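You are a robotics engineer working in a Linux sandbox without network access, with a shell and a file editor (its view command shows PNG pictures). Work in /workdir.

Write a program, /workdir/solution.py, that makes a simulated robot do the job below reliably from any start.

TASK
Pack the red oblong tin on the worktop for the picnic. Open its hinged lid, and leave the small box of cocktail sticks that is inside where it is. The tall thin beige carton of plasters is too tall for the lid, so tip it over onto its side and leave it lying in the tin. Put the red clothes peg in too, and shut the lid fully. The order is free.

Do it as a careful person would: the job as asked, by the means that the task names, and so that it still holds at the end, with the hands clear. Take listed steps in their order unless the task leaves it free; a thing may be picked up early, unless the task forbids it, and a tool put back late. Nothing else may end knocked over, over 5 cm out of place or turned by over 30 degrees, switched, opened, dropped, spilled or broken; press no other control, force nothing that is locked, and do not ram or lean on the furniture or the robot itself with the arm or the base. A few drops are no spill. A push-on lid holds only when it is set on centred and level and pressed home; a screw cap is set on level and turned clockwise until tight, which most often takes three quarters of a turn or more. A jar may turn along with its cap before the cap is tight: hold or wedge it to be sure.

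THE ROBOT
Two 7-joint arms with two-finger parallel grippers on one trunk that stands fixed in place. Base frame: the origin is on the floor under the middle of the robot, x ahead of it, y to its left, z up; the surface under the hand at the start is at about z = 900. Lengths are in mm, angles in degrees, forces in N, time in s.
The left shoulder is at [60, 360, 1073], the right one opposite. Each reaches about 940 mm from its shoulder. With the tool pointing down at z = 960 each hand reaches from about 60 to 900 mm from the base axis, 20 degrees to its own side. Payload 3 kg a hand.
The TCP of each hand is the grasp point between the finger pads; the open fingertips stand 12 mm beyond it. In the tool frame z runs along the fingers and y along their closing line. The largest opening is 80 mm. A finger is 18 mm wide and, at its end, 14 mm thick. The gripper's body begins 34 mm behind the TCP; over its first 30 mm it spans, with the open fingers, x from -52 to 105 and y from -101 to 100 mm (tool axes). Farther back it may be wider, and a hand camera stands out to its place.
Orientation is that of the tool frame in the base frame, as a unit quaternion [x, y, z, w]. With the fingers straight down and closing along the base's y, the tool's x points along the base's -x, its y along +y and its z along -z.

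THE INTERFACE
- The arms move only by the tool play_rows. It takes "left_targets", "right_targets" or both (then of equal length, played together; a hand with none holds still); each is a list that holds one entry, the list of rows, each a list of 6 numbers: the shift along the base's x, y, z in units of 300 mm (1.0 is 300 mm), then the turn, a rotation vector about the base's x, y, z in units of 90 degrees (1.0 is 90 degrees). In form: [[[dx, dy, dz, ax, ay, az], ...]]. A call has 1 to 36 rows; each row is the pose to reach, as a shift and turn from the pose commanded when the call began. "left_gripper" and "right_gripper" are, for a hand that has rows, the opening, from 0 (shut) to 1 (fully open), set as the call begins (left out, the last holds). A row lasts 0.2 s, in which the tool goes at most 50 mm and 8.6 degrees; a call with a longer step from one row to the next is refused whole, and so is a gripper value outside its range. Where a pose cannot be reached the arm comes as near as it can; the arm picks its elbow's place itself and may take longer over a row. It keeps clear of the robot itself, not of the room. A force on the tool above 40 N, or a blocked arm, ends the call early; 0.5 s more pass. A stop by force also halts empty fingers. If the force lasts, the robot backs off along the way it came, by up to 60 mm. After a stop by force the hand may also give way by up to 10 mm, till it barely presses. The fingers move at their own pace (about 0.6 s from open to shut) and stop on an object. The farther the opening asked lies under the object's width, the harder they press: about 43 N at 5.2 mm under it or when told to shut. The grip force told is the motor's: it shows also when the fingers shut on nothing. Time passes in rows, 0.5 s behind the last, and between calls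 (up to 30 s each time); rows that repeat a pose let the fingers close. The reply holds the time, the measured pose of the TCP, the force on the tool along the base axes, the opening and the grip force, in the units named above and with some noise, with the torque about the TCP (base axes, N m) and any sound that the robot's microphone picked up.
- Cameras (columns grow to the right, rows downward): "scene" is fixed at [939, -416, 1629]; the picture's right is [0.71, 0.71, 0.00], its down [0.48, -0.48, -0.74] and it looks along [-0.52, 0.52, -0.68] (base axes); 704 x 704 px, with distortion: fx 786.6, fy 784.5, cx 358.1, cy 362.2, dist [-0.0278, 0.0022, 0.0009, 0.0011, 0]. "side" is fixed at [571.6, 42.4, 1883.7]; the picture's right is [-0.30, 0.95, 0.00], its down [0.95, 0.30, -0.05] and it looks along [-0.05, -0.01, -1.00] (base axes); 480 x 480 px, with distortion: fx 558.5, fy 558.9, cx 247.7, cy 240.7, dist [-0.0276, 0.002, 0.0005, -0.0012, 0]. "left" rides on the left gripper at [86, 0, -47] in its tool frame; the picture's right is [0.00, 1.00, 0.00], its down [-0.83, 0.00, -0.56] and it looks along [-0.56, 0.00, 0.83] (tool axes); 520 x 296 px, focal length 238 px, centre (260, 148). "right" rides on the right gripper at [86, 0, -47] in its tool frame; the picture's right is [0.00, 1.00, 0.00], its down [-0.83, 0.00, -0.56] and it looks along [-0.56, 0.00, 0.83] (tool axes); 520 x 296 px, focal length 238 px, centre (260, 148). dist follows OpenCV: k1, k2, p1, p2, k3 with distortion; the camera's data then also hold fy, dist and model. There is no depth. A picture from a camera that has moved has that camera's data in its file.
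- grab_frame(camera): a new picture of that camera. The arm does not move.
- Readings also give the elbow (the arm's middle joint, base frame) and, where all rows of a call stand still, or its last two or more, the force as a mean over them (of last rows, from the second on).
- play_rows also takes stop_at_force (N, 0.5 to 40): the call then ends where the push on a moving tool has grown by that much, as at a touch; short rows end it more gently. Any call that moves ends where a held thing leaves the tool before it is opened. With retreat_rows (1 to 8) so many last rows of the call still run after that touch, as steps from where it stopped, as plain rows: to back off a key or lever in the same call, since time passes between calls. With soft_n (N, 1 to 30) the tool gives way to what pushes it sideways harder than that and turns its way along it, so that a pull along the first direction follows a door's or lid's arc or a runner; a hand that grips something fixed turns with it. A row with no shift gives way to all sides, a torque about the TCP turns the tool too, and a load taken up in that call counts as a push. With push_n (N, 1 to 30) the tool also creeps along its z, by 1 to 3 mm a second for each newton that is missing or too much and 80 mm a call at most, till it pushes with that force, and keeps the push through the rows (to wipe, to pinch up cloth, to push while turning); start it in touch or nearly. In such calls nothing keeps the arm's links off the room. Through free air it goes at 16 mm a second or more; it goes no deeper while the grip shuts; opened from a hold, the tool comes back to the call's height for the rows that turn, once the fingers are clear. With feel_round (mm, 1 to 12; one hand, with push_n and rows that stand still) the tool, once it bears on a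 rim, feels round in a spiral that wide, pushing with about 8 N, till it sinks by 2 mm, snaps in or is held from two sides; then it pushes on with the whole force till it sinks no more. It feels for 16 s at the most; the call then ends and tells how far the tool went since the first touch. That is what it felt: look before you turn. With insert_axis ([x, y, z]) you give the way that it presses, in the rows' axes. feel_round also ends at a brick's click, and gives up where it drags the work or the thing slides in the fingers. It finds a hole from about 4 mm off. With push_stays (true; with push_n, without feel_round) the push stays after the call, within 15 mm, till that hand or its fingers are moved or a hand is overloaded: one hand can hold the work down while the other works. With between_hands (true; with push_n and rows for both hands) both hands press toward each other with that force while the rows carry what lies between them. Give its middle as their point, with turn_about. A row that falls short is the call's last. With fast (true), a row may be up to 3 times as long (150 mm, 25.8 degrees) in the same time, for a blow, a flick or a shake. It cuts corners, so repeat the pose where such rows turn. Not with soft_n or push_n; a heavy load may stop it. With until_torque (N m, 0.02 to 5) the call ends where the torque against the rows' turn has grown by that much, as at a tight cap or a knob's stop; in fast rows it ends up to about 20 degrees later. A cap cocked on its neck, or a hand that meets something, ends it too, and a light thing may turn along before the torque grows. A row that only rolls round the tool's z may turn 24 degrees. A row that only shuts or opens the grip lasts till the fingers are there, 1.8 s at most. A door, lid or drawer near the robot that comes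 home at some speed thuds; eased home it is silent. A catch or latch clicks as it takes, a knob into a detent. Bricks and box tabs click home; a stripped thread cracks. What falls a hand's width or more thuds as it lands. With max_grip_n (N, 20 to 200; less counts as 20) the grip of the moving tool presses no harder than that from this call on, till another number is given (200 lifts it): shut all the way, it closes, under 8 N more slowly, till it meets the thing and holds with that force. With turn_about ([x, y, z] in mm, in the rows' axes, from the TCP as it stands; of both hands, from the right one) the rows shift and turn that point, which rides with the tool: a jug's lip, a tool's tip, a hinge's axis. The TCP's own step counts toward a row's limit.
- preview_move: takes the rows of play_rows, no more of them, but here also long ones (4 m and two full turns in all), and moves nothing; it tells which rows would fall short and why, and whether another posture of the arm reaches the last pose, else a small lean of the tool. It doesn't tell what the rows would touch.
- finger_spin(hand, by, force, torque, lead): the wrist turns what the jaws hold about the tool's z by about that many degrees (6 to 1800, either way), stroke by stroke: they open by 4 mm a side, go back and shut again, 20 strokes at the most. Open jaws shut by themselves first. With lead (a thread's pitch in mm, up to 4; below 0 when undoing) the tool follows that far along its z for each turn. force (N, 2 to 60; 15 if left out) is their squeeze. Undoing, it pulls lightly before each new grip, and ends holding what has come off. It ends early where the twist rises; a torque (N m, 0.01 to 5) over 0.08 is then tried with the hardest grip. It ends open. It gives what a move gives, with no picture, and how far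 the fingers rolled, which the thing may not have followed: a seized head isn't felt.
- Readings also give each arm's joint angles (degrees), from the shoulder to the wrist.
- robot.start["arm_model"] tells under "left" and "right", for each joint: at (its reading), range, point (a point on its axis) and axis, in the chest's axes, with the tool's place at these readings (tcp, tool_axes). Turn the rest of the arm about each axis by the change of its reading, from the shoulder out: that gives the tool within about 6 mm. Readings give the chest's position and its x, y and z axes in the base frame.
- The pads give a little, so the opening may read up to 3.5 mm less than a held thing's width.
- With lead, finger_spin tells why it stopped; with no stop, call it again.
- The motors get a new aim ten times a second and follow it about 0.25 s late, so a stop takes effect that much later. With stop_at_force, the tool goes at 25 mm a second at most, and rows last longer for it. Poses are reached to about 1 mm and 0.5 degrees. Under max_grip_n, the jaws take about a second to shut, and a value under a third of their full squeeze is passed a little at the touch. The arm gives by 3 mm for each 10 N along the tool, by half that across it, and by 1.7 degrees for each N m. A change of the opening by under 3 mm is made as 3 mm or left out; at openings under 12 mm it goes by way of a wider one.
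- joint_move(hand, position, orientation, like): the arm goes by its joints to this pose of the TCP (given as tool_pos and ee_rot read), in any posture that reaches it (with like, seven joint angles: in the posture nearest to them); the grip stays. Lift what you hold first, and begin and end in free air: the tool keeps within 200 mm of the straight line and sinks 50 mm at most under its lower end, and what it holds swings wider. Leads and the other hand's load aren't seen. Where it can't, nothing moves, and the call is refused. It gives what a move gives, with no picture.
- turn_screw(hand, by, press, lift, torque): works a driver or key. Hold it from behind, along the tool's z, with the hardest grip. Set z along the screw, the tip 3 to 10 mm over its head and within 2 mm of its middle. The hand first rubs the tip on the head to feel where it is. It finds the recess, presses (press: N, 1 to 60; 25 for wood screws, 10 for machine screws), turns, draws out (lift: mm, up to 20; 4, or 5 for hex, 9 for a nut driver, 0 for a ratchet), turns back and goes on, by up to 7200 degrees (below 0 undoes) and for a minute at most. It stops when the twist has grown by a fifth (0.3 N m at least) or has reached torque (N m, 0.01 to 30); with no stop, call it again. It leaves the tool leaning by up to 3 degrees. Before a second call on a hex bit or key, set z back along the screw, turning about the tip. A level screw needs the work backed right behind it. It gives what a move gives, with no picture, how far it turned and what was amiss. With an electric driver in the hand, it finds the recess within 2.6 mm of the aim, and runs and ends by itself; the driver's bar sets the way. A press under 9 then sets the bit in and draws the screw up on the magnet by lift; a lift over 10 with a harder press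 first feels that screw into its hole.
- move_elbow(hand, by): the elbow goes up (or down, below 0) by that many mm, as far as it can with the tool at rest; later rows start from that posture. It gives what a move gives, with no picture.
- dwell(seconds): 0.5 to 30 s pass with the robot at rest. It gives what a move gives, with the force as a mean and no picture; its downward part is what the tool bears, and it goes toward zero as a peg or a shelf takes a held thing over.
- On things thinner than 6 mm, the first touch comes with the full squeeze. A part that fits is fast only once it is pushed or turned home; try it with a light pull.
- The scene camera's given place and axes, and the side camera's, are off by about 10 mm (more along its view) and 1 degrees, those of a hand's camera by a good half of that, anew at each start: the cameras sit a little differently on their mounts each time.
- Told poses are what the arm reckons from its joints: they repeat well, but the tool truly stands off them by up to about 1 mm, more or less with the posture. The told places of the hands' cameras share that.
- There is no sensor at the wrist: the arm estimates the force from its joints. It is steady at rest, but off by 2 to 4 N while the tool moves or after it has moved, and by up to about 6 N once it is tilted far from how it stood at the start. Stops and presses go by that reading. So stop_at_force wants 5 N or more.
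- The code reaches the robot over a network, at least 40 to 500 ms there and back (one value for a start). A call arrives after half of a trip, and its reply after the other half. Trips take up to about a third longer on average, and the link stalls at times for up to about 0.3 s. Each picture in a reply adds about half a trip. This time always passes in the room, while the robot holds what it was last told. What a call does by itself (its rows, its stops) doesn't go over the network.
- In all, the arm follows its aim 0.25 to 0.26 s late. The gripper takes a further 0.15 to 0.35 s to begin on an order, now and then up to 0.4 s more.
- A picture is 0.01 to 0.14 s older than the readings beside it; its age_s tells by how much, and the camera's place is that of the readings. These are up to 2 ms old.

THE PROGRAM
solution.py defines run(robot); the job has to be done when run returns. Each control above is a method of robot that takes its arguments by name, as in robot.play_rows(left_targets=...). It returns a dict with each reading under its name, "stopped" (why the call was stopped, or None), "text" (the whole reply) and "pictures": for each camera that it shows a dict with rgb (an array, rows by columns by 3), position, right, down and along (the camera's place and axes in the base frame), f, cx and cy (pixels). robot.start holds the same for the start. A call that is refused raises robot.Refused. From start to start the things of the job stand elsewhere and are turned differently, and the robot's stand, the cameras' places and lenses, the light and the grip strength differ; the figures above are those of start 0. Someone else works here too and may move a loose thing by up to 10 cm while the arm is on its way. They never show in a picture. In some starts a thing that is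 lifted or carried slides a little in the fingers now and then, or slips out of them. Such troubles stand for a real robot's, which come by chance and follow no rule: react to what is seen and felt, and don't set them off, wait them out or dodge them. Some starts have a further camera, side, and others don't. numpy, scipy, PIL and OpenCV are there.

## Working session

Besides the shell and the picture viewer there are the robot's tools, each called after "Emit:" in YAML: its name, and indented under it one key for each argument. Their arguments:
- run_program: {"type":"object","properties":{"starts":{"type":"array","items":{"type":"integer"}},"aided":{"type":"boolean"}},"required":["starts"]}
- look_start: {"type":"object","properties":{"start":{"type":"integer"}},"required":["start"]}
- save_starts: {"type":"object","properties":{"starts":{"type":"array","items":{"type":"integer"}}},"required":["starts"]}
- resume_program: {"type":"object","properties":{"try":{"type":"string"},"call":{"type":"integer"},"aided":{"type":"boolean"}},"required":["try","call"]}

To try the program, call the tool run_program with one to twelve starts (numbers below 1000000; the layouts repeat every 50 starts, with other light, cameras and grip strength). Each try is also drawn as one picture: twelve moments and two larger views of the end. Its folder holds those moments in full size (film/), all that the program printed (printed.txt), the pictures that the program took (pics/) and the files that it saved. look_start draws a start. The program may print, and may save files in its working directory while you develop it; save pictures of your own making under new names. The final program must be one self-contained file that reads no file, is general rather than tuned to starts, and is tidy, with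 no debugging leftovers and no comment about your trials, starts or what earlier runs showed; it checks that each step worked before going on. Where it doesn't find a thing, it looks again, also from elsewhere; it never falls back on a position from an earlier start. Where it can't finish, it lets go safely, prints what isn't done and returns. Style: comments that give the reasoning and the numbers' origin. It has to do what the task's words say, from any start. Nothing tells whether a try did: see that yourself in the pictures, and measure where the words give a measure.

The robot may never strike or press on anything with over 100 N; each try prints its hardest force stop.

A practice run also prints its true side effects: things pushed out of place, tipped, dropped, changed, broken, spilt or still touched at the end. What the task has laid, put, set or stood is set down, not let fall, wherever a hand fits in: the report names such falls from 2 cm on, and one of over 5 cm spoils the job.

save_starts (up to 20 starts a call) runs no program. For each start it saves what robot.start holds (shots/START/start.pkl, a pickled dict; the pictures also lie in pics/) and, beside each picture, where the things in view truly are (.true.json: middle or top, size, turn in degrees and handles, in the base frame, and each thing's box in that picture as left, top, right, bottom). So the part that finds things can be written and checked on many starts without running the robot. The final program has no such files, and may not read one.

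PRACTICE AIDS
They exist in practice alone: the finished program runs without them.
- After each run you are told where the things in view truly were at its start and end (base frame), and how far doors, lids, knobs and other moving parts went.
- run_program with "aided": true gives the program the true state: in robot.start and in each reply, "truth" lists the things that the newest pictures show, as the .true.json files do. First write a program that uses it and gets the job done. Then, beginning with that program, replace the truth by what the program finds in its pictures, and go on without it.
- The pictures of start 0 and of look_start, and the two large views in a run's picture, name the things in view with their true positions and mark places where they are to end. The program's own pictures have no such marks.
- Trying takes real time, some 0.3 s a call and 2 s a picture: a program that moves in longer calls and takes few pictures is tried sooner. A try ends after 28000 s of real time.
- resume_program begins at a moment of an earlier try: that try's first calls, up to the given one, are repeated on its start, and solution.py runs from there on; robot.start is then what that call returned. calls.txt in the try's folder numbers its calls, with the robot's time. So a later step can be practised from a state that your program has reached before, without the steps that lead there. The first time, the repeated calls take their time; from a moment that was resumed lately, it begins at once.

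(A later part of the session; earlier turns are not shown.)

```bash
cd /workdir && ls && wc -l parts/*.py solution.py && cat build.sh && cat tail.py
```

```text
build.sh
dev.py
ed.py
gt.py
main.py
mont.py
my
parts
pics
plan_all.sh
runs
shots
sim_all.sh
solution.py
start0
summ.py
t1.py
t10.py
t11.py
t12.py
t13.py
t14.py
t15.py
t16.py
t17.py
t18.py
t19.py
t2.py
t20.py
t21.py
t22.py
t23.py
t24.py
t25.py
t26.py
t3.py
t4.py
t5.py
t6.py
t7.py
t8.py
t9.py
tail.py
tail_lid.py
tile.py
x1.py
x2.py
x3.py
x4.py
x5.py
x_lib.py
xg.py
xl.py
    83 parts/10_base.py
    50 parts/20_things.py
   172 parts/30_view.py
   142 parts/40_find.py
   139 parts/50_arm.py
   384 parts/60_plan.py
    97 parts/70_robot.py
   394 parts/80_job.py
  1506 solution.py
  2967 total
cd /workdir; python3 -c "import dev" && cat main.py tail.py > solution.py && python3 -m pyflakes solution.py 2>/dev/null; wc -l solution.py


# ---- dev tail
import pickle, time as _time, traceback
_LOG, _VIEWS, _J = [], [], []
def _fmt(v):
    if isinstance(v, str) and v.startswith('stopped in'): return 'STOP'
    if isinstance(v, Thing): return _fmt(v.pose) + 'h%d' % v.size[2]
    if isinstance(v, np.ndarray) and v.shape == (4, 4):
        return '(%.1f %.1f %.1f|%.1f p%.1f)' % (*v[:3, 3], heading(v), np.degrees(np.arcsin(np.clip(-v[2, 0], -1, 1))))
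    if isinstance(v, (float, np.floating)): return '%.2f' % v
    if isinstance(v, (list, tuple, np.ndarray)): return '[' + ' '.join(_fmt(x) for x in v) + ']'
    return str(v)
def note(*a):
    t = _J[0].arms.reading['time_s'] if _J else 0
    _LOG.append('%5.0f v%d ' % (t, len(_VIEWS) - 1) + ' '.join(_fmt(v) for v in a))
class _Spy:
    def __init__(s, r): s.r = r; s.start = r.start; s.Refused = r.Refused; s.calls = []
    def __getattr__(s, n):
        def f(**k):
            out = getattr(s.r, n)(**k)
            s.calls.append((n, k, {a: b for a, b in out.items() if a != 'pictures'}))
            if n == 'grab_frame':
                h = k['camera']; j = _J[0]
                _VIEWS.append(dict(hand=h, picture=out['pictures'][h], truth=out.get('truth'), width=j.arms.width(h), scene=None if j.scene is None else tuple(j.scene[:4]) + ({n: tuple(t) for n, t in j.scene.things.items()},),
                                   where=[f.name for f in traceback.extract_stack()[-6:-2]], call=len(s.calls)))
            if n == 'preview_move' and any('fall short' in a for a in out): note('PREVIEW', out['text'][:300])
            if n == 'play_rows' and (out['stopped'] or 'short' in out['text'] or 'sound' in out['text'] or 'hear' in out['text']):
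                note('call', len(s.calls), (out['stopped'] or '')[:70], {a: str(b)[:150] for a, b in out.items() if a not in s.start and a not in ('truth', 'stopped') and 'allow' not in a and 'stopped' not in a and 'mean' not in a})
            return out
        return f
_run, _init = run, Job.__init__
def _new_init(self, robot):
    _init(self, robot); _J.append(self)
Job.__init__ = _new_init
def run(robot):
    spy = _Spy(robot); t0 = _time.process_time()
    try:
        _run(spy)
    except Exception:
        note(traceback.format_exc()); print('CRASH', traceback.format_exc()[-300:])
    finally:
        note('cpu', _time.process_time() - t0)
        open('log.txt', 'w').write('\n'.join(_LOG) + '\n')
        pickle.dump(dict(views=_VIEWS, mounts=_J[0].arms.mounts, calls=spy.calls), open('log.pkl', 'wb'))
```

```bash
cd /workdir && cat parts/10_base.py parts/20_things.py parts/30_view.py
```

```text
"""Pack the picnic tin: carton of plasters on its side, clothes peg, lid shut."""
import itertools
from collections import namedtuple

import cv2
import numpy as np
from scipy import ndimage
from scipy.optimize import least_squares
from scipy.spatial.transform import Rotation

X, Y, Z = np.eye(3)
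TOP = 900.0                     # the worktop's height, from the task
SIDE = {"left": 1, "right": -1}


class Mishap(Exception):
    """A step went wrong; after a fresh look it is tried again."""


class GiveUp(Exception):
    """A step can't be done; the message says which."""


# ---------------------------------------------------------------- geometry
# A pose is a 4 x 4 matrix in mm. These functions also take and give stacks.

inverse = np.linalg.inv


def shift(x=0.0, y=0.0, z=0.0):
    place = np.stack(np.broadcast_arrays(x, y, z), -1)
    pose = np.tile(np.eye(4), (*place.shape[:-1], 1, 1))
    pose[..., :3, 3] = place
    return pose


def turn(axis, degrees):
    shape = np.shape(degrees)
    pose = shift(np.zeros(shape))
    rotation = Rotation.from_rotvec(np.outer(np.radians(degrees), axis))
    pose[..., :3, :3] = rotation.as_matrix().reshape(*shape, 3, 3)
    return pose


def placed(x, y, z, yaw):
    return shift(x, y, z) @ turn(Z, yaw)


def heading(pose):
    return np.degrees(np.arctan2(pose[..., 1, 0], pose[..., 0, 0]))


def apply(pose, points):
    return points @ np.swapaxes(pose[..., :3, :3], -1, -2) + pose[..., None, :3, 3]


def unit(v):
    return v / np.maximum(np.linalg.norm(v, axis=-1, keepdims=True), 1e-9)


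def grid(*axes):
    return np.array(list(itertools.product(*axes)), float)


def cuboid(size):
    return grid(*[(-s / 2, s / 2) for s in size])


def prism(quarter, low, high):
    """Corners of an upright prism, from a quarter of its symmetric outline."""
    return np.array([(x * i, y * j, z) for x, y in quarter for i, j, z in grid((-1, 1), (-1, 1), (low, high))])


def apart(a, b):
    """The level distance between two poses."""
    return np.linalg.norm((a - b)[..., :2, 3], axis=-1)


def mismatch(a, b, points):
    """How far the points lie apart at most between two poses."""
    return np.linalg.norm(apply(a, points) - apply(b, points), axis=-1).max(-1)


# ------------------------------------------------------------ the things
# Sizes are measured on the things; where they stand is always found afresh.

# The tin's frame lies on the worktop under its middle, with x toward the tab.
TIN_OUTLINE = [(65, 45), (64, 63), (59.5, 80.5), (41.5, 89), (20, 90)]
RIM, LID_TOP, FLOOR = 80.0, 88.5, 4.0
ON_LID = TOP + LID_TOP + 1.5    # with a margin, as the fingers must not press on the lid
BODY, LID = prism(TIN_OUTLINE, 0, RIM), prism(TIN_OUTLINE, RIM, LID_TOP)
HINGE = shift(-65.5, 0, 82)
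TAB = (12, 28, 4)
STEEP = 68.0                    # up to this angle, a pull on the tab is mostly upward
AJAR = 90.0                     # a lid under this angle overhangs the tin
OPEN = 104.0                    # the hinge's stop is at 105 degrees

# A loose thing's frame lies at its middle, with z up and y along the line on
# which the fingers shut. The carton's size thus tells how it stands.
UPRIGHT, ON_SIDE, FLAT = (70, 25, 110), (110, 25, 70), (110, 70, 25)
STICKS = (75, 40, 25)
PEG = (72, 17, 11)              # x runs from the jaws to the spread handles
PEG_SHAPE = np.array([(x, y * j, z) for x, y in ((-36, 3.2), (-15, 6.2), (36, 8.5))
                      for j, z in grid((-1, 1), (-5.5, 5.5))])

Thing = namedtuple("Thing", "pose size")


def lid_pose(tin, angle):
    return tin @ HINGE @ turn(-Y, angle) @ inverse(HINGE)


def shape_of(size):
    return PEG_SHAPE if size == PEG else cuboid(size)


def solid(thing):
    return apply(thing.pose, shape_of(thing.size))


def base_of(thing):
    return solid(thing)[:, 2].min()


def settled(thing):
    """How a thing that is let go in this pose comes to rest: on its lowest face."""
    pose, size = thing
    yaw = heading(pose @ turn(Z, 90)) - 90
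    if size != PEG and abs(pose[2, 0]) > 0.7:       # tipped about y
        size, yaw = (UPRIGHT, yaw + 90) if size == FLAT else (ON_SIDE, yaw)
    return Thing(placed(*pose[:2, 3], base_of(thing) + size[2] / 2, yaw), size)


# ------------------------------------------------------------------ seeing

CAMERA = shift(86, 0, -47)      # in the tool frame; from the task, as are its axes
CAMERA[:3, :3] = unit(np.array([(0, 1, 0), (-0.83, 0, -0.56), (-0.56, 0, 0.83)])).T

CELL = 2.0                      # a map of the worktop's plane within the arms' reach
MAP = grid(np.arange(400, 960, CELL), np.arange(-660, 660, CELL), [TOP]).reshape(-1, 660, 3)


def blur(image, sigma):
    return cv2.GaussianBlur(image, (0, 0), sigma)


def lookup(image, pixels):
    """The image's values at these pixel places, NaN outside it."""
    places = np.float32(np.clip(pixels, -9, 9999)).reshape(len(pixels), -1, 2)
    values = cv2.remap(image, places, None, cv2.INTER_LINEAR, borderValue=(np.nan,) * 4)
    return values.reshape(pixels.shape[:-1] + image.shape[2:])


class View:
    """A hand camera's picture with the camera's pose (x right, y down, z along)."""

    def __init__(self, hand, picture, opening):
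        self.hand, self.opening = hand, opening
        self.rgb = np.asarray(picture["rgb"], np.float32)
        self.f = picture["f"]
        self.centre = np.array([picture["cx"], picture["cy"]]) - 0.5
        self.told = shift(*picture["position"])
        self.told[:3, :3] = np.transpose([picture[k] for k in ("right", "down", "along")])
        self.pose = self.told
        self.tool = self.told @ inverse(CAMERA)

    def project(self, points):
        local = (points - self.pose[:3, 3]) @ self.pose[:3, :3]
        return self.f * local[..., :2] / np.maximum(local[..., 2:], 1.0) + self.centre

    def lay_flat(self, image, frame, size):
        """The image on a frame's x-y plane, in cells round its origin: x across, y down."""
        local = inverse(self.pose) @ frame @ shift(*(1 - np.array(size)) * CELL / 2)
        lens = np.array([[self.f, 0, self.centre[0]], [0, self.f, self.centre[1]], [0, 0, 1]])
        return cv2.warpPerspective(image, lens @ local[:3, [0, 1, 3]] * (CELL, CELL, 1), size,
                                   flags=cv2.INTER_LINEAR | cv2.WARP_INVERSE_MAP, borderValue=(np.nan,) * 4)

    def on_plane(self, pixels, z):
        rays = np.column_stack([(pixels - self.centre) / self.f, np.ones(len(pixels))])
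        rays = rays @ self.pose[:3, :3].T
        return self.pose[:3, 3] + rays * (z - self.pose[2, 3]) / rays[:, 2:]

    def hidden(self, solids):
        """The pixels that the fingers or these convex solids take up, with a margin."""
        gap = self.opening / 2
        finger = np.vstack([grid((-9, 9), (gap, gap + 14), [12]), grid((-11, 11), (gap, gap + 28), [-34])])
        mask = np.zeros(self.rgb.shape[:2], np.uint8)
        for points in [apply(self.tool, finger), apply(self.tool, finger * (1, -1, 1)), *solids]:
            pixels = np.clip(self.project(points), -9999, 9999).round().astype(np.int32)
            cv2.fillConvexPoly(mask, cv2.convexHull(pixels), 1)
        return cv2.dilate(mask, np.ones((5, 5))) > 0

    def grain(self):
        """The worktop's speckle on the map, free of shading."""
        grey = np.log(self.rgb.mean(2) + 10)
        return lookup(np.clip(blur(grey, 0.7) - blur(grey, 2.5), -0.1, 0.1), self.project(MAP))


# What sets each thing off from its surroundings, as layers of a picture that
# step by about 1 at its edge. Ratios and logarithms take out the light's strength.

def red_layers(view):
    """Oranges, wood and warm shadows lack blue as well as green; red paint lacks both alike."""
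    r, g, b = np.moveaxis(view.rgb, 2, 0)
    return np.clip((r - 2 * g + b) / (r + g + b + 20) / 0.2, 0, 1.5)[..., None]


def tin_layers(view):
    """From above, the open tin shows only a thin red rim round its dark inside."""
    return np.dstack([red_layers(view), 0.7 * np.log(view.rgb[..., 1] + 20)])


def green_layers(view):
    r, g, b = np.moveaxis(view.rgb, 2, 0)
    return np.clip((g - r + 0.2 * (g - b)) / (r + g + b + 20) / 0.035, -1.5, 1.5)[..., None]


def card_layers(view):
    """The card is only some 6 % pinker than the worktop, so brightness has to help.

    Nothing on the carton is strongly coloured: what is must make no edges of its own."""
    r, g, b = np.moveaxis(np.log(view.rgb + 10), 2, 0)
    redder, yellower = (c - np.median(c) for c in (r - g, g - b))
    pink = redder - 0.45 * yellower
    foreign = (abs(blur(pink, 1.5) - 0.06) > 0.14) | (abs(blur(yellower, 1.5)) > 0.3)
    return np.dstack([np.where(foreign, np.nan, g / 0.35), np.where(foreign, 0, pink / 0.06)])


def bright_layers(view):
    """In or on the dark tin, the carton is simply the bright thing."""
    return np.log(view.rgb[..., 1:2] + 20) / 0.5


def lid_layers(view):
    """The peg is a stronger red than the lid; the lid's gloss adds to red and green alike."""
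    return np.log(np.maximum(view.rgb[..., :1] - view.rgb[..., 1:2], 0) + 20) / 0.2


def match_grain(a, b, search, half=12):
    """Pairs of map places at which two pictures show the same patch of grain."""
    rim = half + search
    whole = ndimage.minimum_filter(np.isfinite(a + b), 2 * half + 1)
    a, b = np.nan_to_num(a), np.nan_to_num(b)
    pairs = []
    for i, j in itertools.product(*[range(rim, n - rim, 14) for n in a.shape]):
        if not whole[i, j]:
            continue
        score = cv2.matchTemplate(b[i - rim:i + rim + 1, j - rim:j + rim + 1],
                                  a[i - half:i + half + 1, j - half:j + half + 1], cv2.TM_CCOEFF_NORMED)
        _, best, _, (c, r) = cv2.minMaxLoc(score)
        if best > 0.5 and 0 < r < 2 * search and 0 < c < 2 * search:
            peak = [k - search + (lo - hi) / (2 * (lo + hi - 2 * best) - 1e-9)      # a parabola's top
                    for k, (lo, hi) in ((r, score[[r - 1, r + 1], c]), (c, score[r, [c - 1, c + 1]]))]
            pairs.append([MAP[i, j], MAP[i, j] + CELL * np.array([*peak, 0])])
    return np.array(pairs).reshape(-1, 2, 3)


def calibrate(views):
    """Each hand camera's true pose relative to its told one.

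    The mounts are off by some 6 mm and 0.6 degrees, but the hands' own poses are
    good to 1 mm. So the right mounts are those with which all pictures put each
    patch of the worktop's grain at one place."""
    def mount(params):
        found = {}
        for hand, p in zip(SIDE, params.reshape(2, 6)):
            found[hand] = shift(*6 * p[:3])
            found[hand][:3, :3] = Rotation.from_rotvec(0.6 * p[3:], degrees=True).as_matrix()
        for view in views:
            view.pose = view.told @ found[view.hand]
        return found

    def misfit(params):
        mount(params)
        apart = [(a.on_plane(pa, TOP) - b.on_plane(pb, TOP))[:, :2].ravel() for a, b, pa, pb in matches]
        return np.concatenate(apart + [0.3 * params])

    params = np.zeros(12)
    for search, outlier_mm in ((14, 3.0), (3, 0.7)):
        matches = []
        for (a, grain_a), (b, grain_b) in itertools.combinations([(v, v.grain()) for v in views], 2):
            pairs = match_grain(grain_a, grain_b, search)
            matches.append((a, b, a.project(pairs[:, 0]), b.project(pairs[:, 1])))
        params = least_squares(misfit, params, loss="cauchy", f_scale=outlier_mm).x
    return mount(params)


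def free_strip(views):
    """The x of the worktop's front edge and of the row of crockery at its back.

    Only on bare worktop does the grain agree from picture to picture."""
    agree = np.zeros(MAP.shape[:2])
    for a, b in itertools.combinations([v.grain() for v in views], 2):
        both = np.isfinite(a + b)
        a, b = np.where(both, a, 0), np.where(both, b, 0)
        agree = np.maximum(agree, blur(a * b, 4) / np.sqrt(blur(a * a, 4) * blur(b * b, 4) + 1e-9))
    bare = agree[:, abs(MAP[0, :, 1]) < 520] > 0.6
    front = np.argmax(bare.mean(1) > 0.5) + 2       # the window blurs each border by 4 mm or so
    depths = np.cumprod(bare[front + 5:], 0).sum(0) * CELL + 10
    # Shorter runs end at the things of the job, longer ones pass between the crockery.
    if np.mean(depths > 200) < 0.25:
        raise Mishap("the worktop wasn't made out")
    return MAP[front, 0, 0], MAP[front, 0, 0] + np.percentile(depths[depths > 200], 25)
```

```bash
cd /workdir && cat parts/40_find.py parts/50_arm.py parts/70_robot.py
```

```text
SURE, FAIR = 0.55, 0.48         # true outlines fit at 0.5 to 0.8, chance ones at up to 0.46


def search_tops(views, layers, size, top, area, hidden, count):
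    """Likely places (x, y, yaw) of a box in an area (pose, extent): where its top's four edges show.

    Each picture is laid flat at that height. Averaging the steps along an edge
    before taking their size cancels the worktop's speckle."""
    middle, extent = area
    images = [np.where(v.hidden(hidden)[..., None], np.nan, np.atleast_3d(blur(layers(v), 1.0))) for v in views]
    halves = [round(s / CELL / 2) for s in size[:2]]
    found = []
    for yaw in np.arange(0, 180, 7.5):
        frame = placed(*middle[:2, 3], top, yaw)
        cells = tuple(int(n) for n in (abs(frame[:2, :2].T @ middle[:2, :2]) @ extent + size[0]) / CELL + 6)
        steps, seen = np.zeros((2, *cells[::-1]), np.float32), 1.0
        for view, image in zip(views, images):
            flat = view.lay_flat(image, frame, cells)
            seen += np.isfinite(view.lay_flat(view.rgb[..., 0], frame, cells))
            for axis, window in enumerate([(2 * halves[0] - 1, 1), (1, 2 * halves[1] - 1)]):
                step = cv2.patchNaNs(cv2.Sobel(flat, -1, axis, 1 - axis, ksize=1), 0)
                step = np.atleast_3d(cv2.blur(step, window))
                steps[axis] += np.tanh(np.sqrt(np.einsum("ijk,ijk->ij", step, step)))
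        # The root favours four fair edges over one strong line.
        score = sum(np.roll(np.sqrt(steps[axis] / seen), way * halves[1 - axis], axis) for axis in (0, 1) for way in (-1, 1))
        peaks = np.argwhere((score == cv2.dilate(score, np.ones((9, 9)))) & (score > 0))
        places = apply(frame, np.pad((peaks[:, ::-1] - (np.array(cells) - 1) / 2) * CELL, ((0, 0), (0, 1))))
        within = (2 * abs(apply(inverse(middle), places)[:, :2]) < extent).all(1)
        found += [(score[i, j], *p[:2], yaw) for (i, j), p in zip(peaks[within], places[within])]
    best = []
    for _, x, y, yaw in sorted(found, reverse=True):
        if all(np.hypot(x - u, y - v) > 8 or abs((yaw - w + 90) % 180 - 90) > 15 for u, v, w in best):
            best.append((x, y, yaw))
            if len(best) == count:
                break
    return best


def fit(views, layers, model, start, scales, hidden=(), first_step=2.0):
    """The parameters near start with which a model's outline lies on edges in the views.

    model gives a list of convex solids for stacks of parameters; scales is the change
    of each that moves the outline by about 1 mm. Also gives how well the part in view
    fits (0 to 1) and how many whole outlines that part comes to."""
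    best = np.array(start, float)
    around = grid(*[range(-2, 3)] * len(best)) * scales
    centre = len(around) // 2
    along = np.linspace(0.06, 0.94, 16)[:, None]
    prepared = [(view, layers(view), np.float32(view.hidden(hidden))) for view in views]
    for step in first_step / 2 ** np.arange(4):
        trials = best + step * around
        solids = model(*trials.T)
        score, seen, outlines = np.zeros(len(trials)), 1e-6, 0.0
        for (view, image, mask), points in itertools.product(prepared, solids):
            depth = ((points[centre] - view.pose[:3, 3]) @ view.pose[:3, 2]).mean()
            hull = cv2.convexHull(np.float32(view.project(points[centre])), returnPoints=False)[:, 0]
            ends = view.project(points[:, hull])[:, :, None]
            edges = np.roll(ends, 1, 1) - ends
            places = ends + along * edges
            visible = lookup(mask, places[centre]) < 0.5
            for other in [s for s in solids if s is not points]:        # only the joint outline counts
                cover = cv2.convexHull(np.float32(view.project(other[centre])))
                visible &= [[cv2.pointPolygonTest(cover, p, True) < 0 for p in edge] for edge in places[centre].tolist()]
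            if depth < 30 or not visible.any():
                continue
            reach = np.clip(step * view.f / depth, 1.3, 8)
            soft = blur(image, 0.5 * reach)
            across = reach * unit(edges[..., ::-1] * (1, -1))
            steps = np.nan_to_num(lookup(soft, places + across) - lookup(soft, places - across))
            steps = steps.reshape(*places.shape[:3], -1) * visible[..., None]
            mean = steps.sum(2) / np.maximum(visible.sum(1), 1)[:, None]
            lengths = np.linalg.norm(edges[centre, :, 0], axis=1)
            weights = lengths * visible.mean(1)
            # A single layer is high on the thing, so there the step's sign counts.
            score += np.tanh(mean[..., 0] if image.shape[2] == 1 else np.linalg.norm(mean, axis=2)) @ weights
            seen += weights.sum()
            outlines += weights.sum() / lengths.sum() / len(solids)
        best = trials[np.argmax(score)] if score.any() else best
    return best, score.max() / seen, outlines


def standing(size, base):
    """The model of a thing that rests on a level surface."""
    return lambda x, y, yaw: [apply(placed(x, y, base + size[2] / 2, yaw), shape_of(size))]


def fit_tin(views, tin, angle, hidden=(), first_step=2.0):
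    """The tin's pose and lid angle near the given ones, and how well they fit."""
    def model(x, y, yaw, lid=0.0):
        pose = placed(x, y, TOP, yaw)
        parts = [apply(pose, BODY), apply(lid_pose(pose, lid), LID)]
        return parts if angle else [np.concatenate(parts, -2)]

    count = 4 if angle else 3
    found, quality, _ = fit(views, tin_layers, model, (*tin[:2, 3], heading(tin), angle)[:count],
                            (1, 1, 0.6, 0.6)[:count], hidden, first_step)
    return placed(*found[:2], TOP, found[2]), found[3] if angle else 0.0, quality


def find_tin(views, area):
    """The shut or open tin anywhere in an area. A shut one may come out back to front."""
    fits = []
    for layers, top, angles in ((red_layers, LID_TOP, [0]), (tin_layers, RIM, [OPEN, 75, 45, 20])):
        for x, y, yaw in search_tops(views, layers, (180, 130), TOP + top, area, [], 2):
            fits += [fit_tin(views, placed(x, y, TOP, yaw + way), angle)
                     for angle in angles for way in ((90, -90) if angle else [90])]
    return max(fits, key=lambda f: f[2], default=(None, 0.0, 0.0))


def lettering(views, tin, hidden):
    """How strongly the wall at the tin's +x is patterned, or None if no view shows it."""
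    wall = apply(tin, grid([65], np.arange(-50, 50, CELL), np.arange(20, 66, CELL))).reshape(50, -1, 3)
    found = []
    for view in views:
        pixels = view.project(wall)
        green = np.log(lookup(np.where(view.hidden(hidden), np.nan, view.rgb[..., 1]), pixels) + 10)
        if unit(view.pose[:3, 3] - wall[25, 11]) @ tin[:3, 0] > 0.15 and np.isfinite(green).all():
            found.append(np.std(green - blur(green, 3)))
    return max(found, default=None)


def fit_thing(views, layers, thing, hidden, first_step=2.0):
    """A resting thing near the given pose, and how well it fits."""
    pose, size = thing
    (x, y, yaw), quality, outlines = fit(views, layers, standing(size, base_of(thing)), (*pose[:2, 3], heading(pose)),
                                         (1, 1, 115 / size[0]), hidden, first_step)
    return Thing(placed(x, y, pose[2, 3], yaw), size), quality * min(outlines / 0.5, 1)


def find_thing(views, layers, sizes, base, area, hidden, count):
    """The best fit of a thing of one of these sizes on a level surface, and its quality."""
    best = None, 0.0
    for size in sizes:
        for x, y, yaw in search_tops(views, layers, size, base + size[2], area, hidden, count):
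            fits = [fit_thing(views, layers, Thing(placed(x, y, base + size[2] / 2, yaw + way), size), hidden)
                    for way in ((0, 180) if size == PEG else [0])]
            best = max([best, *fits], key=lambda f: f[1])
            if best[1] > SURE:
                return best
    return best


# ------------------------------------------------------------------ the arm
# From the robot's arm model: the tool's axis passes the forearm's end at 88 mm,
# 207 mm behind the TCP; upper arm and forearm are 327 and 393 mm long.

def shoulder(hand):
    return np.array([60, 360 * SIDE[hand], 1073])


def wrist_frame(hand, places, axes):
    """For TCP places and tool axes: a frame at the forearm's end, with z along the tool
    and x toward it, and the sine of the wrist's bend. The elbow is taken to be up."""
    knuckle = places - 207 * axes
    out = knuckle - shoulder(hand)
    span = np.clip(np.linalg.norm(out, axis=-1, keepdims=True) - 75, 200, 719)
    dip = np.arccos((span ** 2 + 393 ** 2 - 327 ** 2) / (2 * span * 393)) + np.radians(12)
    out = unit(out)
    forearm = np.cos(dip) * out - np.sin(dip) * unit(Z - out[..., 2:] * out)
    across = np.cross(axes, forearm)
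    toward = unit(np.cross(across, axes))
    frame = shift(*np.moveaxis(knuckle - 88 * toward, -1, 0))
    frame[..., :3, :3] = np.stack([toward, unit(across), axes], -1)
    return frame, np.linalg.norm(across, axis=-1)


def last_joint(hand, poses):
    """The last joint's angle, which can go from -209 to 119 degrees."""
    frame, _ = wrist_frame(hand, poses[..., :3, 3], poses[..., :3, 2])
    return (SIDE[hand] * (180 - heading(inverse(frame) @ poses)) + 225) % 360 - 225


def spare_reach(hand, frame):
    return 712 - np.linalg.norm(frame[..., :3, 3] - shoulder(hand), axis=-1)


def ease(hand, poses):
    """The least reserve, in mm of reach or degrees of a wrist joint; below 0 is too little."""
    frame, bend = wrist_frame(hand, poses[..., :3, 3], poses[..., :3, 2])
    roll = 156 - abs(last_joint(hand, poses) + 45)
    return np.minimum.reduce([spare_reach(hand, frame), roll, np.degrees(np.arcsin(np.minimum(bend, 1))) - 25])


def leaning(lean, flip=0):
    """A tool that points down, its body leaning toward +x; unflipped, the camera is on -x."""
    return turn(Y, np.add(lean, 180)) @ turn(Z, flip)


# The hand and wrist as balls (x, y, z, radius), after the task's figures and the pictures.
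PALM = np.vstack([grid((-14, 0, 14), np.linspace(-89, 89, 17), [-45], [12]),
                  grid([0], np.linspace(-72, 72, 7), (-66, -92), [31]),
                  grid([-36], (-6, 6), (-52, -68, -84), [17]),          # the black box
                  [(93, 0, -58, 22), (70, 0, -80, 10), (50, 0, -95, 10)],       # camera and stalk
                  grid([0], [0], (-130, -165, -205, -245), [47]),
                  grid([0], (-62, 62), [-130], [32])])
FINGER = np.vstack([grid((-5, 5), (4, 10), (7.5, 1, -6), [4.5]), grid([0], (9, 17), (-18, -28), [10])])
WRIST = np.array([(44, 0, 0, 49), (0, -12, 0, 48), (0, 20, 0, 50), (0, 55, 0, 52), (0, 86, 0, 47), (-50, 70, -22, 48)])


def hand_balls(opening):
    finger = FINGER + (0, opening / 2, 0, 0)
    return np.vstack([PALM, finger, finger * (1, -1, 1, 1)])


def thing_balls(thing):
    """Balls of 5 mm that fill a thing's box, close enough for no wall to pass between."""
    points = grid(*[np.linspace(5 - s / 2, s / 2 - 5, int(s / 15) + 2) for s in thing.size])
    return np.pad(apply(thing.pose, points), ((0, 0), (0, 1)), constant_values=5)


def gap(centres, radii, boxes):
    """The least distance from a set of balls to the boxes, for each of a stack of sets."""
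    least = np.full(centres.shape[:-2], np.inf)
    for pose, size in boxes:
        out = abs((centres - pose[:3, 3]) @ pose[:3, :3]) - np.divide(size, 2)
        outside = np.maximum(out, 0)
        distance = np.sqrt(np.einsum("...i,...i", outside, outside)) + np.minimum(out.max(-1), 0)
        least = np.minimum(least, (distance - radii).min(-1))
    return least


def clearance(hand, poses, balls, boxes):
    frame, _ = wrist_frame(hand, poses[..., :3, 3], poses[..., :3, 2])
    wrist = WRIST[:, :3] * (1, SIDE[hand], 1)       # its motor stands out toward the other arm
    centres = np.concatenate([apply(poses, balls[:, :3]), apply(frame, wrist)], -2)
    return gap(centres, np.r_[balls[:, 3], WRIST[:, 3]], boxes)


def line(a, b, mm=20.0, degrees=4.0):
    """Poses on the straight way from a (left out) to b."""
    move = b[:3, 3] - a[:3, 3]
    spin = Rotation.from_matrix(b[:3, :3] @ a[:3, :3].T).as_rotvec(degrees=True)
    count = int(max(np.linalg.norm(move) / mm, np.linalg.norm(spin) / degrees)) + 1
    share = np.arange(1, count + 1)[:, None] / count
    poses = shift(*(a[:3, 3] + share * move).T)
    poses[:, :3, :3] = Rotation.from_rotvec(share * spin, degrees=True).as_matrix() @ a[:3, :3]
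    return poses


def sweep(hand, a, b, height, bow):
    """Three legs from a to b: up to a height, across on a way that bows out sideways, down.

    The last joint turns evenly on the way across, so it never meets its stops, and
    places out of reach are drawn in toward the shoulder."""
    def poses(places, share):
        axes = unit(a[:3, 2] + share * (b[:3, 2] - a[:3, 2]))
        beyond = np.maximum(-spare_reach(hand, wrist_frame(hand, places, axes)[0]), 0)[:, None]
        places = places - 1.15 * beyond * unit((places - shoulder(hand)) * (1, 1, 0))
        made = wrist_frame(hand, places, axes)[0] @ turn(Z, 180 - SIDE[hand] * (first + share[:, 0] * (last - first)))
        made[:, :3, 3] = places
        return made

    def shares(count):
        return np.linspace(0, 1, int(count) + 2)[:, None]

    first, last = last_joint(hand, a), last_joint(hand, b)
    start, end = a[:3, 3], b[:3, 3]
    up, over = (np.maximum(p, (-np.inf, -np.inf, height)) for p in (start, end))
    tilt = np.degrees(np.arccos(np.clip(a[:3, 2] @ b[:3, 2], -1, 1)))
    rise, fall = shares((up - start)[2] / 20), shares((over - end)[2] / 20)
    run = shares(max(np.hypot(np.linalg.norm(over - up), 2.5 * bow) / 20, np.hypot(last - first, tilt) / 4))
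    aside = bow * np.sin(np.pi * run) * unit(np.cross(Z, over - up))
    return (poses(start + rise * (up - start), 0 * rise), poses(up + run * (over - up) + aside, run),
            poses(over + fall * (end - over), 0 * fall + 1))


def route(hand, a, b, balls, boxes, heights, over_x=-np.inf):
    """The lowest and straightest clear sweep from a to b that stays beyond over_x, or None.

    Across, it keeps 12 mm from everything; up and down may be as tight as the ends are."""
    tight = np.minimum(clearance(hand, np.array([a, b]), balls, boxes) - 1, 1.5)
    over_x = min(over_x, a[0, 3] - 5, b[0, 3] - 5)
    for height, bow in sorted(grid(heights, (0, 70, -70, 140, -140)), key=lambda c: c[0] + 0.5 * abs(c[1])):
        legs = sweep(hand, a, b, height, bow)
        if legs[1][:, 0, 3].min() >= over_x and all(
                ease(hand, legs[i][1:]).min() > -6 and clearance(hand, legs[i], balls, boxes).min() > need
                for i, need in ((1, 12), (0, tight[0]), (2, tight[1]))):
            return legs
    return None


# --------------------------------------------------------------- the robot

HAND = cuboid((60, 60, 60))     # points round the TCP, by which two of its poses are compared


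class Arms:
    """The robot's controls in terms of poses."""

    def __init__(self, robot):
        self.robot, self.reading = robot, robot.start
        self.mounts = dict.fromkeys(SIDE, np.eye(4))
        self.failures = []          # (hand, pose) where an arm fell short or a grip failed

    def pose(self, hand):
        pose = shift(*self.reading[f"{hand}_tool_pos"])
        pose[:3, :3] = Rotation.from_quat(self.reading[f"{hand}_ee_rot"]).as_matrix()
        return pose

    def width(self, hand):
        return self.reading[f"{hand}_width"]

    def rows(self, hand, poses):
        """Rows count from the commanded pose, but a stop resets that; the measured one
        is always within 1 mm of it."""
        start, poses = self.pose(hand), np.array(poses)
        turns = Rotation.from_matrix(poses[:, :3, :3] @ start[:3, :3].T).as_rotvec(degrees=True)
        for before, now in zip(turns, turns[1:]):       # a turn goes on past 180 degrees
            now -= 360 * unit(now) * (np.linalg.norm(now - before) > 180)
        return {f"{hand}_targets": [np.hstack([(poses[:, :3, 3] - start[:3, 3]) / 300, turns / 90]).tolist()]}

    def call(self, control, **arguments):
        try:
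            return getattr(self.robot, control)(**arguments)
        except self.robot.Refused as reason:
            raise Mishap(f"the robot refused ({reason})") from None

    def move(self, hand, poses, pace=40.0, **options):
        """Go through the poses at about pace mm a row. Gives how far short of the last it ends."""
        way = [self.pose(hand), *poses]
        fine = np.concatenate([way[:1], *[line(a, b, pace / 6, pace / 36) for a, b in zip(way, way[1:])]])
        turns = Rotation.from_matrix(fine[1:, :3, :3] @ np.swapaxes(fine[:-1, :3, :3], 1, 2)).magnitude()
        steps = np.maximum(np.linalg.norm(np.diff(fine[:, :3, 3], axis=0), axis=1), 6 * np.degrees(turns))
        rows = fine[1:][np.diff(np.cumsum(steps) // pace, append=np.inf) > 0]
        # With 20 rows a call, no row's turn from the call's start comes to 180 degrees.
        for part in np.split(rows, range(20, len(rows), 20)):
            self.reading = self.call("play_rows", **self.rows(hand, part), **options)
            if self.reading["stopped"]:
                break
            if self.short_of(hand, part[-1]) > 15:
                self.failures.append((hand, way[-1]))
                raise Mishap(f"the {hand} hand didn't get where it was sent")
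        return self.short_of(hand, way[-1])

    def short_of(self, hand, pose):
        return mismatch(self.pose(hand), pose, HAND)

    def feel(self, hand, *poses, pace=5.0):
        """A slow move that ends at a touch; under 6 N the force's own drift would end it."""
        return self.move(hand, poses, pace, stop_at_force=6)

    def grip(self, hand, opening):
        """Set the fingers, with the least force that can be asked for. Gives their width."""
        for _ in range(2):      # a jolt halts them half-way
            self.reading = self.call("play_rows", **self.rows(hand, [self.pose(hand)] * 8), max_grip_n=20,
                                     **{f"{hand}_gripper": min(opening / 80, 1)})
            if not self.reading["stopped"]:
                break
        return self.width(hand)

    def wound(self, hand):
        """The arm picks its own posture. Move by move the elbow leans over, and the
        first and third joints wind against each other toward their stops."""
        first, _, third = self.reading[f"{hand}_joint angles"][:3]
        return abs(first - third) > 70

    def unwind(self, hand):
        """Back to the posture with the elbow up. This needs free air all round the hand."""
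        self.reading = self.call("joint_move", hand=hand, position=self.reading[f"{hand}_tool_pos"],
                                 orientation=self.reading[f"{hand}_ee_rot"],
                                 like=[0, -30, 0, 120, 0, 90, self.reading[f"{hand}_joint angles"][6]])

    def reaches(self, hand, poses):
        """Whether the arm finds that it can go through the poses from where it is, and none has failed twice."""
        if sum(h == hand and mismatch(np.array(poses), pose, HAND).min() < 15 for h, pose in self.failures) > 1:
            return False
        picked = np.array(poses)[np.unique(np.linspace(0, len(poses) - 1, 36).round().astype(int))]
        try:
            return f"{hand} hand would fall short" not in self.call("preview_move", **self.rows(hand, picked))
        except Mishap:          # the way is too long to preview
            return False

    def look(self, hand):
        view = View(hand, self.call("grab_frame", camera=hand)["pictures"][hand], self.width(hand))
        view.pose = view.told @ self.mounts[hand]
        return view
```

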